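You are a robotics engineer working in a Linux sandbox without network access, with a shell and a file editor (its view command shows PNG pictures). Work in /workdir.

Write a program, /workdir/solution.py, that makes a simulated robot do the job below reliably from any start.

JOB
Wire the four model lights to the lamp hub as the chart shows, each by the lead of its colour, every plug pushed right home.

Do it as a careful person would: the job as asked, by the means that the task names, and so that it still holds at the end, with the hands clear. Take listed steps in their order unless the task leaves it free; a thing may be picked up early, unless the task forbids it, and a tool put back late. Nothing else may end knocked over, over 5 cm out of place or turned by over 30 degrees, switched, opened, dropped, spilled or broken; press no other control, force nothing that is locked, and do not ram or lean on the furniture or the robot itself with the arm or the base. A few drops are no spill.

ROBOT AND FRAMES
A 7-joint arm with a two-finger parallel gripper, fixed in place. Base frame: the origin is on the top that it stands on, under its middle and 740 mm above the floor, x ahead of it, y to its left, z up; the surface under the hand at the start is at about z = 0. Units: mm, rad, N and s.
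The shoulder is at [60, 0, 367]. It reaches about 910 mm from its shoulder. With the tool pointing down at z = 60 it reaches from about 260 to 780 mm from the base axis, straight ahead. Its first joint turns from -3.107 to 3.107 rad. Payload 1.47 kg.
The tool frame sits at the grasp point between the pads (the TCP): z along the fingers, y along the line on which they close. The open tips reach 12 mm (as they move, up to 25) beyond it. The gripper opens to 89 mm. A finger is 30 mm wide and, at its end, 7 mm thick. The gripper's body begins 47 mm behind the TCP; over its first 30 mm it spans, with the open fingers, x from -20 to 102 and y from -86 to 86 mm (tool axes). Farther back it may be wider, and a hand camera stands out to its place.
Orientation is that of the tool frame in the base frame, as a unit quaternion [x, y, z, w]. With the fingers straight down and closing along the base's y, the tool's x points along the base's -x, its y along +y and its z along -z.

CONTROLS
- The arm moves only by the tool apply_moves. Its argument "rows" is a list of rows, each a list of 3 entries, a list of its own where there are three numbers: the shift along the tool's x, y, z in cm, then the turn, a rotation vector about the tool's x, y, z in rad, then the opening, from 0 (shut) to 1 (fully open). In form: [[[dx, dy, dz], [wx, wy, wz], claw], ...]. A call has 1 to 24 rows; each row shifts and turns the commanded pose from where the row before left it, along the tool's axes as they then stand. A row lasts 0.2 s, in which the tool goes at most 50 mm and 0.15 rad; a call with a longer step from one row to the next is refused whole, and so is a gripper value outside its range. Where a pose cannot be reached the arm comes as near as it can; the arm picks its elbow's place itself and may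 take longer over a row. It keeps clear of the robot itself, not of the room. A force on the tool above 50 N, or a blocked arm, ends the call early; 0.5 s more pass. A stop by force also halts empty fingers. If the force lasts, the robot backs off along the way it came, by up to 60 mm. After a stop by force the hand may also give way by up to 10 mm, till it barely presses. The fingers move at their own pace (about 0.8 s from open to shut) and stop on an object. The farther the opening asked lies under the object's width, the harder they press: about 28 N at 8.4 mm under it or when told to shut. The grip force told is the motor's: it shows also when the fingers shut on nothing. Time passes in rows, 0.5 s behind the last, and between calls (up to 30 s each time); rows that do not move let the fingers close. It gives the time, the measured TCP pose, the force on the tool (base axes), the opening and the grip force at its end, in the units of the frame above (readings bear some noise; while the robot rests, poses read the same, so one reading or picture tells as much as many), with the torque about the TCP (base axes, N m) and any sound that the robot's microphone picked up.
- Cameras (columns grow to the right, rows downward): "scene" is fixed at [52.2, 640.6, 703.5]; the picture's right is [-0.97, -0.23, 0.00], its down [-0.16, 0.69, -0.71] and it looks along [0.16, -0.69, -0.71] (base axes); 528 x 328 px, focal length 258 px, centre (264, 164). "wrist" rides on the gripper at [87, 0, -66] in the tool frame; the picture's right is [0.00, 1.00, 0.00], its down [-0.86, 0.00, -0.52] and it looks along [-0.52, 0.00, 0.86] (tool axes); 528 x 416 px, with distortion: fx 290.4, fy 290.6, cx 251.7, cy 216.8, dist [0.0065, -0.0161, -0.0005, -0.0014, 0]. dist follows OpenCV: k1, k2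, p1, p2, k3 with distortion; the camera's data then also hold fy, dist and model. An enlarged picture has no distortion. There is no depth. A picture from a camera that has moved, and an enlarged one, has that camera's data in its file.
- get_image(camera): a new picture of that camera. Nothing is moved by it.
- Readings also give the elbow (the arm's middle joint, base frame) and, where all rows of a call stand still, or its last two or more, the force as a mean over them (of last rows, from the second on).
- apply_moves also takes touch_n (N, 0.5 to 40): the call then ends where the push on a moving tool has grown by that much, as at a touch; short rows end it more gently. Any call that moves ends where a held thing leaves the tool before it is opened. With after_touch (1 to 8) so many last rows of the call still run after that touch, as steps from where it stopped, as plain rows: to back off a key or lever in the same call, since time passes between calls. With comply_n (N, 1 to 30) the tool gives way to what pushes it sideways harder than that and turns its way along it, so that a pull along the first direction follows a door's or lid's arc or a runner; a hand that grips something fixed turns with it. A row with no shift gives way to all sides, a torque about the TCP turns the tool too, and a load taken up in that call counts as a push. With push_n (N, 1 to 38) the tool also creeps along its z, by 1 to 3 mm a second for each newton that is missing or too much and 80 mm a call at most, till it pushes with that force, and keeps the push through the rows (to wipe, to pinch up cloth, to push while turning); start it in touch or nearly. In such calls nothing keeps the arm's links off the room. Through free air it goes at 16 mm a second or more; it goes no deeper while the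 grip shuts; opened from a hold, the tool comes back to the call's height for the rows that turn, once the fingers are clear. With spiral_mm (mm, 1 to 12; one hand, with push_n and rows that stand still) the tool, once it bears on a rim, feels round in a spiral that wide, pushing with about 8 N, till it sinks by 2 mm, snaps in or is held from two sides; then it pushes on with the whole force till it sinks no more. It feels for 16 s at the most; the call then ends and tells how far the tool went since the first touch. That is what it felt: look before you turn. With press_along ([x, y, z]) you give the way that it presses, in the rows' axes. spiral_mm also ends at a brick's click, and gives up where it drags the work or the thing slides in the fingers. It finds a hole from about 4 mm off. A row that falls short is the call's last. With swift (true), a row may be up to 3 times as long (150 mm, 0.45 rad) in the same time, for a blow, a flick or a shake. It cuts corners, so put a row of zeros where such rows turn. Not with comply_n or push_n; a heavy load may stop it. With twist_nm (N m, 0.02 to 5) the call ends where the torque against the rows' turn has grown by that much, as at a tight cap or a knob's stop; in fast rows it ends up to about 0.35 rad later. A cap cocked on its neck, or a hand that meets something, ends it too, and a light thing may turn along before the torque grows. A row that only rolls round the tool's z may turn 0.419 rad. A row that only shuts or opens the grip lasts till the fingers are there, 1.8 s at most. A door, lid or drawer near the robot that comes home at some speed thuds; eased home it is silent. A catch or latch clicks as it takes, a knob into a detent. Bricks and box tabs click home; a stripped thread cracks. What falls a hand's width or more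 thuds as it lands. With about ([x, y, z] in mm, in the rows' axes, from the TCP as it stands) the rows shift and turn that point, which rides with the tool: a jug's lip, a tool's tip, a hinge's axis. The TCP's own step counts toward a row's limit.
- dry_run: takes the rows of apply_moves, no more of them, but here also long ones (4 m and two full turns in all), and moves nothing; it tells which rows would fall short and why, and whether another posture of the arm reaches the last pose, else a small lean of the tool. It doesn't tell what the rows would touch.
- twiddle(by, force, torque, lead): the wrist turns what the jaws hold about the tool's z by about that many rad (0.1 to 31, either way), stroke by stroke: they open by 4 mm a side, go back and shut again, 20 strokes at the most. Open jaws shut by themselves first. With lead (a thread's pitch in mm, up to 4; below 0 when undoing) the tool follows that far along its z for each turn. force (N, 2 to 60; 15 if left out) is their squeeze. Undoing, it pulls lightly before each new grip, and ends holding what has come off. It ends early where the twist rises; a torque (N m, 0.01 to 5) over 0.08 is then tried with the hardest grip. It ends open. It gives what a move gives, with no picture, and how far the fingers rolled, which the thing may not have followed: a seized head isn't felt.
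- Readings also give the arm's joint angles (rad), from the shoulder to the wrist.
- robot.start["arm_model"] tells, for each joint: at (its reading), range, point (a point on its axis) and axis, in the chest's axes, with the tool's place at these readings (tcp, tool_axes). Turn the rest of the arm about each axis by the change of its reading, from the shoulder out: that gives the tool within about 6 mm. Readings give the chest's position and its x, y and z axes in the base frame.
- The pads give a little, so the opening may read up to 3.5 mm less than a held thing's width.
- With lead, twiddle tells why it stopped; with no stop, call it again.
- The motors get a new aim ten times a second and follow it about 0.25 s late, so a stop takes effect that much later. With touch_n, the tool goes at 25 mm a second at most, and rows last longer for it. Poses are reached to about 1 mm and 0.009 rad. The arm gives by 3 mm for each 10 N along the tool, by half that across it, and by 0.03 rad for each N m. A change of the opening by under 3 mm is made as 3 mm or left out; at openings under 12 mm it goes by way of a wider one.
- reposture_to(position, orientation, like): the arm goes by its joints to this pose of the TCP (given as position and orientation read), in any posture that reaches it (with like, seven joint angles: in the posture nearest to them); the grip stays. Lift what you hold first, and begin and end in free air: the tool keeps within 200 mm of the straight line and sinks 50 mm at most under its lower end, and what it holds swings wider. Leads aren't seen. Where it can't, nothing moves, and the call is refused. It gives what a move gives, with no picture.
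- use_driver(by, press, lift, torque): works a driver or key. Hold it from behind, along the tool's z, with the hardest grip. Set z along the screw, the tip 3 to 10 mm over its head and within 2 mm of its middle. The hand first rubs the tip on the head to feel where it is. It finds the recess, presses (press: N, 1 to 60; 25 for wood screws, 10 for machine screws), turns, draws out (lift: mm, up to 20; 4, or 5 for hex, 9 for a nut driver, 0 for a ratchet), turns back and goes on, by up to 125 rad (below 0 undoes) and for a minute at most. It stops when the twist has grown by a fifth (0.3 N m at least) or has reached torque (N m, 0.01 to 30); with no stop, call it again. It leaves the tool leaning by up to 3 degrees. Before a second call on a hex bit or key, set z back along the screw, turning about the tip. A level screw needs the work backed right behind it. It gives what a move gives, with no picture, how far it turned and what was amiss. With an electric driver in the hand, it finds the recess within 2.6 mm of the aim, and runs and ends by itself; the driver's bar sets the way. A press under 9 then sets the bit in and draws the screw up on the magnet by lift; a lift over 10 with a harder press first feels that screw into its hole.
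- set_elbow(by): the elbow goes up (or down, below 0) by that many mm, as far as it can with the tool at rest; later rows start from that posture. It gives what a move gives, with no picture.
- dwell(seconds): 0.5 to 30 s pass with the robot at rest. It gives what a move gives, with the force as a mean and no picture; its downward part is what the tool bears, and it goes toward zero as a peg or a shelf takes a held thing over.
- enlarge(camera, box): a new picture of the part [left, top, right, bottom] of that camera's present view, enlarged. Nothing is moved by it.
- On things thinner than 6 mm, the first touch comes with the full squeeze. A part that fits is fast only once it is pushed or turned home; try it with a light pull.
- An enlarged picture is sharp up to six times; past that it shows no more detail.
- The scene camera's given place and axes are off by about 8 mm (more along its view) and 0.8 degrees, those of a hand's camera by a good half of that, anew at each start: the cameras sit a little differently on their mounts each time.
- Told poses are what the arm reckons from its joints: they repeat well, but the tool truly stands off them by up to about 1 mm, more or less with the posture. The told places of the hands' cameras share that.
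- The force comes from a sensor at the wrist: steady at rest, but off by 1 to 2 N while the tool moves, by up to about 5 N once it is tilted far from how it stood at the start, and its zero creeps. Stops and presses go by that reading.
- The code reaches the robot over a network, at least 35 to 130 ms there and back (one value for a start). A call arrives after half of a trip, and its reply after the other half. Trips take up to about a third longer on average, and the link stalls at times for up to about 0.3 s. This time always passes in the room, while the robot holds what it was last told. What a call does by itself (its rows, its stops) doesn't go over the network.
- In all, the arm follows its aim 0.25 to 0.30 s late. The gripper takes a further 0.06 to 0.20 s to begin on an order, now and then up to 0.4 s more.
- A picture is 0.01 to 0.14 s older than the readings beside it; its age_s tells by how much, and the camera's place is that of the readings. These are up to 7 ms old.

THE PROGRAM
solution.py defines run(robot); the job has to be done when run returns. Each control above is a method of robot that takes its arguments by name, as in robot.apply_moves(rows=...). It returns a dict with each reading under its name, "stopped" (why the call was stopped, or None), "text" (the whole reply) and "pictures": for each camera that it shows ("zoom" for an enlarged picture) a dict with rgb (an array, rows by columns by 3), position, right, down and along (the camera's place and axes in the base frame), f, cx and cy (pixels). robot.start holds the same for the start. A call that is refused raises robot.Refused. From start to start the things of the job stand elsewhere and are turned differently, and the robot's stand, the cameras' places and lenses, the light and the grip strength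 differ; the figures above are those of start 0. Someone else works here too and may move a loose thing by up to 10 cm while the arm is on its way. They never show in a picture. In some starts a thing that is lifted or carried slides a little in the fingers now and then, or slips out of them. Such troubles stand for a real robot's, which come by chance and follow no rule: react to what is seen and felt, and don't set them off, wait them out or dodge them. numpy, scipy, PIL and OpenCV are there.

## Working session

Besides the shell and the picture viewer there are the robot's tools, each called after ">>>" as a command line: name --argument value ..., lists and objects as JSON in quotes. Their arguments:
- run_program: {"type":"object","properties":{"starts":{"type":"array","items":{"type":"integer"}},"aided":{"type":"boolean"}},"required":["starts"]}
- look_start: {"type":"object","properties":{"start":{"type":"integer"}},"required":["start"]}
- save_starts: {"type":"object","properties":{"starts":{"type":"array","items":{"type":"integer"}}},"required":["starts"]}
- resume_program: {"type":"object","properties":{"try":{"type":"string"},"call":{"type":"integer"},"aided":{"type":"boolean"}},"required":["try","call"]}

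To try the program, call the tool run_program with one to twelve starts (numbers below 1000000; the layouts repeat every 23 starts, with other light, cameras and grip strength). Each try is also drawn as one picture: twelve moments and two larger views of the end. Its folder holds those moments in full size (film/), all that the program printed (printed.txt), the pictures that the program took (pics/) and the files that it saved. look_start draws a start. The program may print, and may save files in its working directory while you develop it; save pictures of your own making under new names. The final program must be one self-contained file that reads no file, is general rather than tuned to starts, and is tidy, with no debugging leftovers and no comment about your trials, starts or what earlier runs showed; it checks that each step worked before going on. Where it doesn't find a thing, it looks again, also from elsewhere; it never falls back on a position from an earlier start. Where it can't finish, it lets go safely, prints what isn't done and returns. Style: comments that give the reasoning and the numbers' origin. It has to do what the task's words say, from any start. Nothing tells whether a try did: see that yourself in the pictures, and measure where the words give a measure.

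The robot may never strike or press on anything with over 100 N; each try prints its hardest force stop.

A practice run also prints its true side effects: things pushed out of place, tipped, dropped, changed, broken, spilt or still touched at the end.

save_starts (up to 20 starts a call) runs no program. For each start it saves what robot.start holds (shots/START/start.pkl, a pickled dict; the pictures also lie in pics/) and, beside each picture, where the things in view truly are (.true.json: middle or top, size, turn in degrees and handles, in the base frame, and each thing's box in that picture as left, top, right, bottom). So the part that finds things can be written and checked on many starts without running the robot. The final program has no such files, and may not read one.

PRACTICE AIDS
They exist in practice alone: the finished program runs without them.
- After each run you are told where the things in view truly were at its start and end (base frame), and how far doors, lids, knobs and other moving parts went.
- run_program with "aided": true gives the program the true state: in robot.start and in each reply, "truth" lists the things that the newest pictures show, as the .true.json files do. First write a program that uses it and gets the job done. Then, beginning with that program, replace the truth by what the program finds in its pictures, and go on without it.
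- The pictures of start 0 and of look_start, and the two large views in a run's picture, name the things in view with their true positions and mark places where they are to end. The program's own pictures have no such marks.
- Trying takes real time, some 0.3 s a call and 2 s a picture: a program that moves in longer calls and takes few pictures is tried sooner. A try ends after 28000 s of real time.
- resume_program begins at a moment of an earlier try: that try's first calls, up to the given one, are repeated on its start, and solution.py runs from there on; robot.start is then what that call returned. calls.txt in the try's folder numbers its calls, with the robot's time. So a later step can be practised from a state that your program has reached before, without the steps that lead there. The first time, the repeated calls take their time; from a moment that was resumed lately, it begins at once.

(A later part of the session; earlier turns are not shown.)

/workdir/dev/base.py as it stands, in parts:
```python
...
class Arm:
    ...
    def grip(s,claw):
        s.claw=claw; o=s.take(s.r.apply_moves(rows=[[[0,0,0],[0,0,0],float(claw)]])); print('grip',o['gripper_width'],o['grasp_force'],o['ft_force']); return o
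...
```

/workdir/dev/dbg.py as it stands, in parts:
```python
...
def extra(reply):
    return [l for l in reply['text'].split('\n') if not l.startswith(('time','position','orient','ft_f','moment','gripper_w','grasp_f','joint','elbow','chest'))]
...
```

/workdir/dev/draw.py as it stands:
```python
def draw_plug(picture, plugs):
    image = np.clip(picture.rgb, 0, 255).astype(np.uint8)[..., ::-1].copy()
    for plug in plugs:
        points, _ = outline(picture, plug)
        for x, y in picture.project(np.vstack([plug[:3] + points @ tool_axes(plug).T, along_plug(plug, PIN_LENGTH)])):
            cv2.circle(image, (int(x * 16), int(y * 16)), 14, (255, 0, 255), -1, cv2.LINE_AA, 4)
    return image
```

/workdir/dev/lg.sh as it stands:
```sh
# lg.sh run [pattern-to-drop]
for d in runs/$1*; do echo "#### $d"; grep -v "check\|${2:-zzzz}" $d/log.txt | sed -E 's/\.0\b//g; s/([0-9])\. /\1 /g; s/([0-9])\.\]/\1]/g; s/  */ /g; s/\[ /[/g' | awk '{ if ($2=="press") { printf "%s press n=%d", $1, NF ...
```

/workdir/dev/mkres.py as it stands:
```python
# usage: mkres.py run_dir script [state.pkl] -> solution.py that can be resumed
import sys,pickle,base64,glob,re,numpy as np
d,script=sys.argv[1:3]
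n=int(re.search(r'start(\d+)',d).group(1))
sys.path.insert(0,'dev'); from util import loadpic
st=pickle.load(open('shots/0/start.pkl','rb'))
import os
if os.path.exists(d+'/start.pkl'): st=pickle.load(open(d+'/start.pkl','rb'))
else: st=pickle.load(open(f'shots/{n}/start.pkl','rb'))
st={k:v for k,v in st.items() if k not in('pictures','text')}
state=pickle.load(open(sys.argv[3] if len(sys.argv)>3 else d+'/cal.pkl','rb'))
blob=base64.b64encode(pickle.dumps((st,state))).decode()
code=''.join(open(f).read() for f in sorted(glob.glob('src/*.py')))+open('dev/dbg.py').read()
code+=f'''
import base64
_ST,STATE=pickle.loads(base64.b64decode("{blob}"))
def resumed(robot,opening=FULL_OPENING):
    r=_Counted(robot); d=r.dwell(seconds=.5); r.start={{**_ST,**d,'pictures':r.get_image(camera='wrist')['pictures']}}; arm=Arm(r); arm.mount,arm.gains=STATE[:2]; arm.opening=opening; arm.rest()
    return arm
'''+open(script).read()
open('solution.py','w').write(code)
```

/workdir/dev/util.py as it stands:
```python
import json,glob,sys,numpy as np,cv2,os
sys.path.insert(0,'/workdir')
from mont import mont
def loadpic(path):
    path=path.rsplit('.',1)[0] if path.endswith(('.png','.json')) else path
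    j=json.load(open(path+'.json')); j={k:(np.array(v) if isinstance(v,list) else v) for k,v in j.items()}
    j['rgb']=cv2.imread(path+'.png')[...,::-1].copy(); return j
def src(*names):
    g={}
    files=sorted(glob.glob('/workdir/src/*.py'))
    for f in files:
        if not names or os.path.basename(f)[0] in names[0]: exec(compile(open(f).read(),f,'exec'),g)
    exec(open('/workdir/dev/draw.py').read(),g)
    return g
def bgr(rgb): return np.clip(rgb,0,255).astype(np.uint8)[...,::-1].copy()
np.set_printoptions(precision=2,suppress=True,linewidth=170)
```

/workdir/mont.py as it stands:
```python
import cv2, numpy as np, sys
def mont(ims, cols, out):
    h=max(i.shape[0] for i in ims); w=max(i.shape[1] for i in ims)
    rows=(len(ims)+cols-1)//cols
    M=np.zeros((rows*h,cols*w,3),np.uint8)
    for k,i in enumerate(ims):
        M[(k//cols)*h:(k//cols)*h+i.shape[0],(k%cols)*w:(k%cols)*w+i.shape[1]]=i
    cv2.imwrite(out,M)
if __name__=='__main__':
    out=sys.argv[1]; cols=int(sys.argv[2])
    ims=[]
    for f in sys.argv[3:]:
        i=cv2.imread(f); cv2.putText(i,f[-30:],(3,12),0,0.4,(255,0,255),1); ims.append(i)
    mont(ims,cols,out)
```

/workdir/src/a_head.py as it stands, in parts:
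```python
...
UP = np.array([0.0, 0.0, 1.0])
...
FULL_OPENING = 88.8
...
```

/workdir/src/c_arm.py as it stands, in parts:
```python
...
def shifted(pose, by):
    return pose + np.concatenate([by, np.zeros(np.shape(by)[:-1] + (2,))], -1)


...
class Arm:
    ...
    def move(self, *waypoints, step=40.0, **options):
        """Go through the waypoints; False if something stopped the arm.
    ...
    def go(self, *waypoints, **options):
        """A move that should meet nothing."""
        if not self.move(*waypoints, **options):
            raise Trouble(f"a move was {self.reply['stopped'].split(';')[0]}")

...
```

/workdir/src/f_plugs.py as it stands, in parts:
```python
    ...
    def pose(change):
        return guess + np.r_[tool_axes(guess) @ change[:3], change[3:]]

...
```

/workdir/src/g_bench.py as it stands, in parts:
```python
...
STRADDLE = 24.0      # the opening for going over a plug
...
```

>>> run_program --starts '[75,79,81,78,87,88]'

```text
start 75: the program ran to its end; ended at 1025 s after 669 calls; force stops 0; side effects: none; picture: runs/052_start75/film.png
truly, at the start (base frame, mm): blue lead middle [271.0, 24.0, 2.0]; blue plug middle [385.0, 78.0, 7.0], turned 141.0 degrees; blue plug middle [402.0, 33.0, 7.0], turned -86.0 degrees; red lead middle [361.0, 116.0, 2.0]; red plug middle [481.0, 177.0, 7.0], turned 25.0 degrees; red plug middle [488.0, 129.0, 7.0], turned -82.0 degrees; yellow lead middle [698.0, 70.0, 3.0]; yellow plug middle [564.0, 71.0, 7.0], turned 149.0 degrees; yellow plug middle [578.0, 24.0, 7.0], turned 58.0 degrees; green lead middle [731.0, 135.0, 3.0]; green plug middle [604.0, 184.0, 7.0], turned 39.0 degrees; green plug middle [604.0, 135.0, 7.0], turned -128.0 degrees; wiring chart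 middle [432.0, -251.0, 133.0], turned -178.0 degrees
truly, at the end (base frame, mm): blue lead middle [669.0, -80.0, 81.0]; blue plug middle [530.0, -55.0, 42.0], turned 44.0 degrees; blue plug middle [810.0, -55.0, 42.0], turned 120.0 degrees; red lead middle [561.0, -113.0, 74.0]; red plug middle [695.0, -55.0, 42.0], turned -110.0 degrees; red plug middle [450.0, -55.0, 42.0], turned 140.0 degrees; yellow lead middle [475.0, -18.0, 55.0]; yellow plug middle [325.0, -55.0, 42.0], turned 100.0 degrees; yellow plug middle [570.0, -55.0, 42.0], turned -140.0 degrees; green lead middle [371.0, -50.0, 47.0]; green plug middle [210.0, -55.0, 42.0], turned 36.0 degrees; wiring chart middle [432.0, -251.0, 133.0], turned -178.0 degrees; pencil middle [0.0, -180.0, 4.0], turned -160.0 degrees
Done: all eight plugs are home.

start 79: the program ran to its end; ended at 1293 s after 782 calls; force stops 1, the hardest at 72 N; side effects: none; picture: runs/052_start79/film.png
truly, at the start (base frame, mm): blue lead middle [252.0, -16.0, 2.0]; blue plug middle [374.0, 28.0, 7.0], turned 136.0 degrees; blue plug middle [383.0, -20.0, 7.0], turned -127.0 degrees; red lead middle [276.0, 152.0, 2.0]; red plug middle [406.0, 115.0, 7.0], turned -117.0 degrees; red plug middle [378.0, 76.0, 7.0], turned -112.0 degrees; yellow lead middle [569.0, 73.0, 6.0]; yellow plug middle [443.0, 41.0, 7.0], turned -155.0 degrees; yellow plug middle [468.0, -1.0, 7.0], turned 13.0 degrees; green lead middle [635.0, 64.0, 2.0]; green plug middle [512.0, 118.0, 7.0], turned 26.0 degrees; green plug middle [508.0, 69.0, 7.0], turned 133.0 degrees; wiring chart middle [459.0, -313.0, 133.0], turned 179.0 degrees
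truly, at the end (base frame, mm): blue lead middle [615.0, -151.0, 80.0]; blue plug middle [760.0, -106.0, 42.0], turned -84.0 degrees; blue plug middle [480.0, -105.0, 42.0], turned -90.0 degrees; red lead middle [495.0, -84.0, 53.0]; red plug middle [400.0, -105.0, 42.0], turned -22.0 degrees; red plug middle [645.0, -105.0, 42.0], turned 173.0 degrees; yellow lead middle [399.0, -129.0, 70.0]; yellow plug middle [520.0, -106.0, 42.0], turned -136.0 degrees; yellow plug middle [275.0, -105.0, 42.0], turned 76.0 degrees; green lead middle [319.0, -112.0, 60.0]; green plug middle [160.0, -105.0, 42.0], turned 30.0 degrees; wiring chart middle [459.0, -313.0, 133.0], turned 179.0 degrees
Setback with lead 2's plug for its light: no safe way to the socket was found.
Done: all eight plugs are home.

start 81: the program ran to its end; ended at 1074 s after 782 calls; force stops 1, the hardest at 76 N; side effects: none; picture: runs/052_start81/film.png
truly, at the start (base frame, mm): blue lead middle [419.0, 72.0, 2.0]; blue plug middle [552.0, 92.0, 7.0], turned 159.0 degrees; blue plug middle [543.0, 44.0, 7.0], turned 80.0 degrees; red lead middle [358.0, 166.0, 2.0]; red plug middle [492.0, 181.0, 7.0], turned 4.0 degrees; red plug middle [481.0, 133.0, 7.0], turned -103.0 degrees; yellow lead middle [778.0, 53.0, 2.0]; yellow plug middle [648.0, 88.0, 7.0], turned 174.0 degrees; yellow plug middle [652.0, 40.0, 7.0], turned 23.0 degrees; green lead middle [689.0, 112.0, 3.0]; green plug middle [576.0, 184.0, 7.0], turned 92.0 degrees; green plug middle [565.0, 137.0, 7.0], turned -102.0 degrees
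truly, at the end (base frame, mm): blue lead middle [707.0, -88.0, 69.0]; blue plug middle [860.0, -55.0, 42.0], turned -35.0 degrees; blue plug middle [580.0, -55.0, 42.0], turned 36.0 degrees; red lead middle [590.0, -147.0, 69.0]; red plug middle [745.0, -55.0, 42.0], turned -87.0 degrees; red plug middle [459.0, -145.0, 17.0], turned -161.0 degrees; yellow lead middle [516.0, -91.0, 80.0]; yellow plug middle [375.0, -55.0, 42.0], turned 114.0 degrees; yellow plug middle [619.0, -55.0, 42.0], turned 170.0 degrees; green lead middle [440.0, -105.0, 94.0]; green plug middle [261.0, -55.0, 42.0], turned 70.0 degrees; green plug middle [540.0, -56.0, 42.0], turned 99.0 degrees; pencil middle [50.0, -180.0, 4.0], turned -160.0 degrees; wiring chart middle [565.0, -261.0, 133.0], turned 180.0 degrees
Setback with lead 4's plug for the hub: the fingers have no room at the plug.
Setback with lead 4's plug for the hub: the fingers have no room at the plug.
Setback with lead 4's plug for the hub: the fingers have no room at the plug.
Setback with lead 4's plug for the hub: the fingers have no room at the plug.
Setback with lead 4's plug for the hub: the fingers have no room at the plug.
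Setback with lead 4's plug for the hub: the fingers have no room at the plug.
Setback with lead 4's plug for the hub: the fingers have no room at the plug.
Setback with lead 4's plug for the hub: the fingers have no room at the plug.
Not done: lead 4's plug for the hub is not home.

start 78: the program ran to its end; ended at 1122 s after 716 calls; force stops 0; side effects: none; picture: runs/052_start78/film.png
truly, at the start (base frame, mm): blue lead middle [384.0, 35.0, 2.0]; blue plug middle [517.0, 19.0, 7.0], turned 149.0 degrees; blue plug middle [496.0, -25.0, 7.0], turned -15.0 degrees; red lead middle [297.0, 0.0, 3.0]; red plug middle [408.0, 77.0, 7.0], turned -155.0 degrees; red plug middle [420.0, 30.0, 7.0], turned -156.0 degrees; yellow lead middle [753.0, -44.0, 2.0]; yellow plug middle [620.0, -23.0, 7.0], turned -180.0 degrees; yellow plug middle [629.0, -71.0, 7.0], turned 29.0 degrees; green lead middle [717.0, 32.0, 2.0]; green plug middle [589.0, 76.0, 7.0], turned 91.0 degrees; green plug middle [590.0, 27.0, 7.0], turned 109.0 degrees; wiring chart middle [577.0, -365.0, 133.0], turned 179.0 degrees
truly, at the end (base frame, mm): blue lead middle [654.0, -196.0, 77.0]; blue plug middle [530.0, -155.0, 42.0], turned 51.0 degrees; red lead middle [560.0, -208.0, 56.0]; red plug middle [695.0, -155.0, 42.0], turned -100.0 degrees; red plug middle [450.0, -155.0, 42.0], turned 137.0 degrees; yellow lead middle [456.0, -214.0, 57.0]; yellow plug middle [325.0, -155.0, 42.0], turned 84.0 degrees; yellow plug middle [570.0, -155.0, 42.0], turned -140.0 degrees; green lead middle [345.0, -193.0, 84.0]; green plug middle [490.0, -155.0, 42.0], turned 100.0 degrees; green plug middle [210.0, -155.0, 42.0], turned 140.0 degrees; pencil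 middle [0.0, -280.0, 4.0], turned -160.0 degrees; wiring chart middle [577.0, -365.0, 133.0], turned 179.0 degrees
Done: all eight plugs are home.

start 87: the program ran to its end; ended at 1301 s after 793 calls; force stops 0; side effects: none; picture: runs/052_start87/film.png
truly, at the start (base frame, mm): blue lead middle [322.0, -40.0, 15.0]; blue plug middle [429.0, 30.0, 7.0], turned -40.0 degrees; blue plug middle [447.0, -16.0, 7.0], turned 18.0 degrees; red lead middle [236.0, 56.0, 2.0]; red plug middle [354.0, 122.0, 7.0], turned 27.0 degrees; red plug middle [362.0, 74.0, 7.0], turned -80.0 degrees; yellow lead middle [690.0, -4.0, 2.0]; yellow plug middle [556.0, 14.0, 7.0], turned -179.0 degrees; yellow plug middle [566.0, -33.0, 7.0], turned 30.0 degrees; green lead middle [719.0, 118.0, 2.0]; green plug middle [584.0, 120.0, 7.0], turned 109.0 degrees; green plug middle [599.0, 74.0, 7.0], turned 127.0 degrees; wiring chart middle [397.0, -306.0, 133.0], turned -179.0 degrees
truly, at the end (base frame, mm): blue lead middle [621.0, -133.0, 61.0]; blue plug middle [759.0, -105.0, 42.0], turned -83.0 degrees; blue plug middle [480.0, -105.0, 42.0], turned 39.0 degrees; red lead middle [511.0, -153.0, 50.0]; red plug middle [645.0, -105.0, 42.0], turned -95.0 degrees; red plug middle [400.0, -105.0, 42.0], turned 139.0 degrees; yellow lead middle [394.0, -153.0, 60.0]; yellow plug middle [520.0, -105.0, 42.0], turned -141.0 degrees; yellow plug middle [275.0, -105.0, 42.0], turned 83.0 degrees; green lead middle [294.0, -151.0, 63.0]; green plug middle [440.0, -105.0, 42.0], turned 89.0 degrees; wiring chart middle [397.0, -306.0, 133.0], turned -179.0 degrees
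Done: all eight plugs are home.

start 88: the program ran to its end; ended at 1204 s after 764 calls; force stops 0; side effects: none; picture: runs/052_start88/film.png
truly, at the start (base frame, mm): blue lead middle [255.0, 274.0, 2.0]; blue plug middle [340.0, 378.0, 7.0], turned -159.0 degrees; blue plug middle [365.0, 336.0, 7.0], turned 122.0 degrees; red lead middle [164.0, 309.0, 2.0]; red plug middle [231.0, 426.0, 7.0], turned 58.0 degrees; red plug middle [263.0, 390.0, 7.0], turned -49.0 degrees; yellow lead middle [511.0, 501.0, 2.0]; yellow plug middle [392.0, 436.0, 7.0], turned -142.0 degrees; yellow plug middle [428.0, 403.0, 7.0], turned 66.0 degrees; green lead middle [458.0, 615.0, 2.0]; green plug middle [348.0, 537.0, 7.0], turned 146.0 degrees; green plug middle [388.0, 509.0, 7.0], turned 163.0 degrees; wiring chart middle [595.0, 160.0, 133.0], turned -136.0 degrees
truly, at the end (base frame, mm): blue lead middle [621.0, 404.0, 69.0]; blue plug middle [682.0, 534.0, 42.0], turned 15.0 degrees; blue plug middle [484.0, 336.0, 42.0], turned -69.0 degrees; red lead middle [545.0, 321.0, 51.0]; red plug middle [601.0, 452.0, 42.0], turned -35.0 degrees; red plug middle [428.0, 279.0, 42.0], turned -175.0 degrees; yellow lead middle [462.0, 253.0, 47.0]; yellow plug middle [513.0, 364.0, 42.0], turned -126.0 degrees; green lead middle [399.0, 199.0, 75.0]; green plug middle [456.0, 308.0, 42.0], turned 4.0 degrees; wiring chart middle [595.0, 160.0, 133.0], turned -136.0 degrees
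Done: all eight plugs are home.
```

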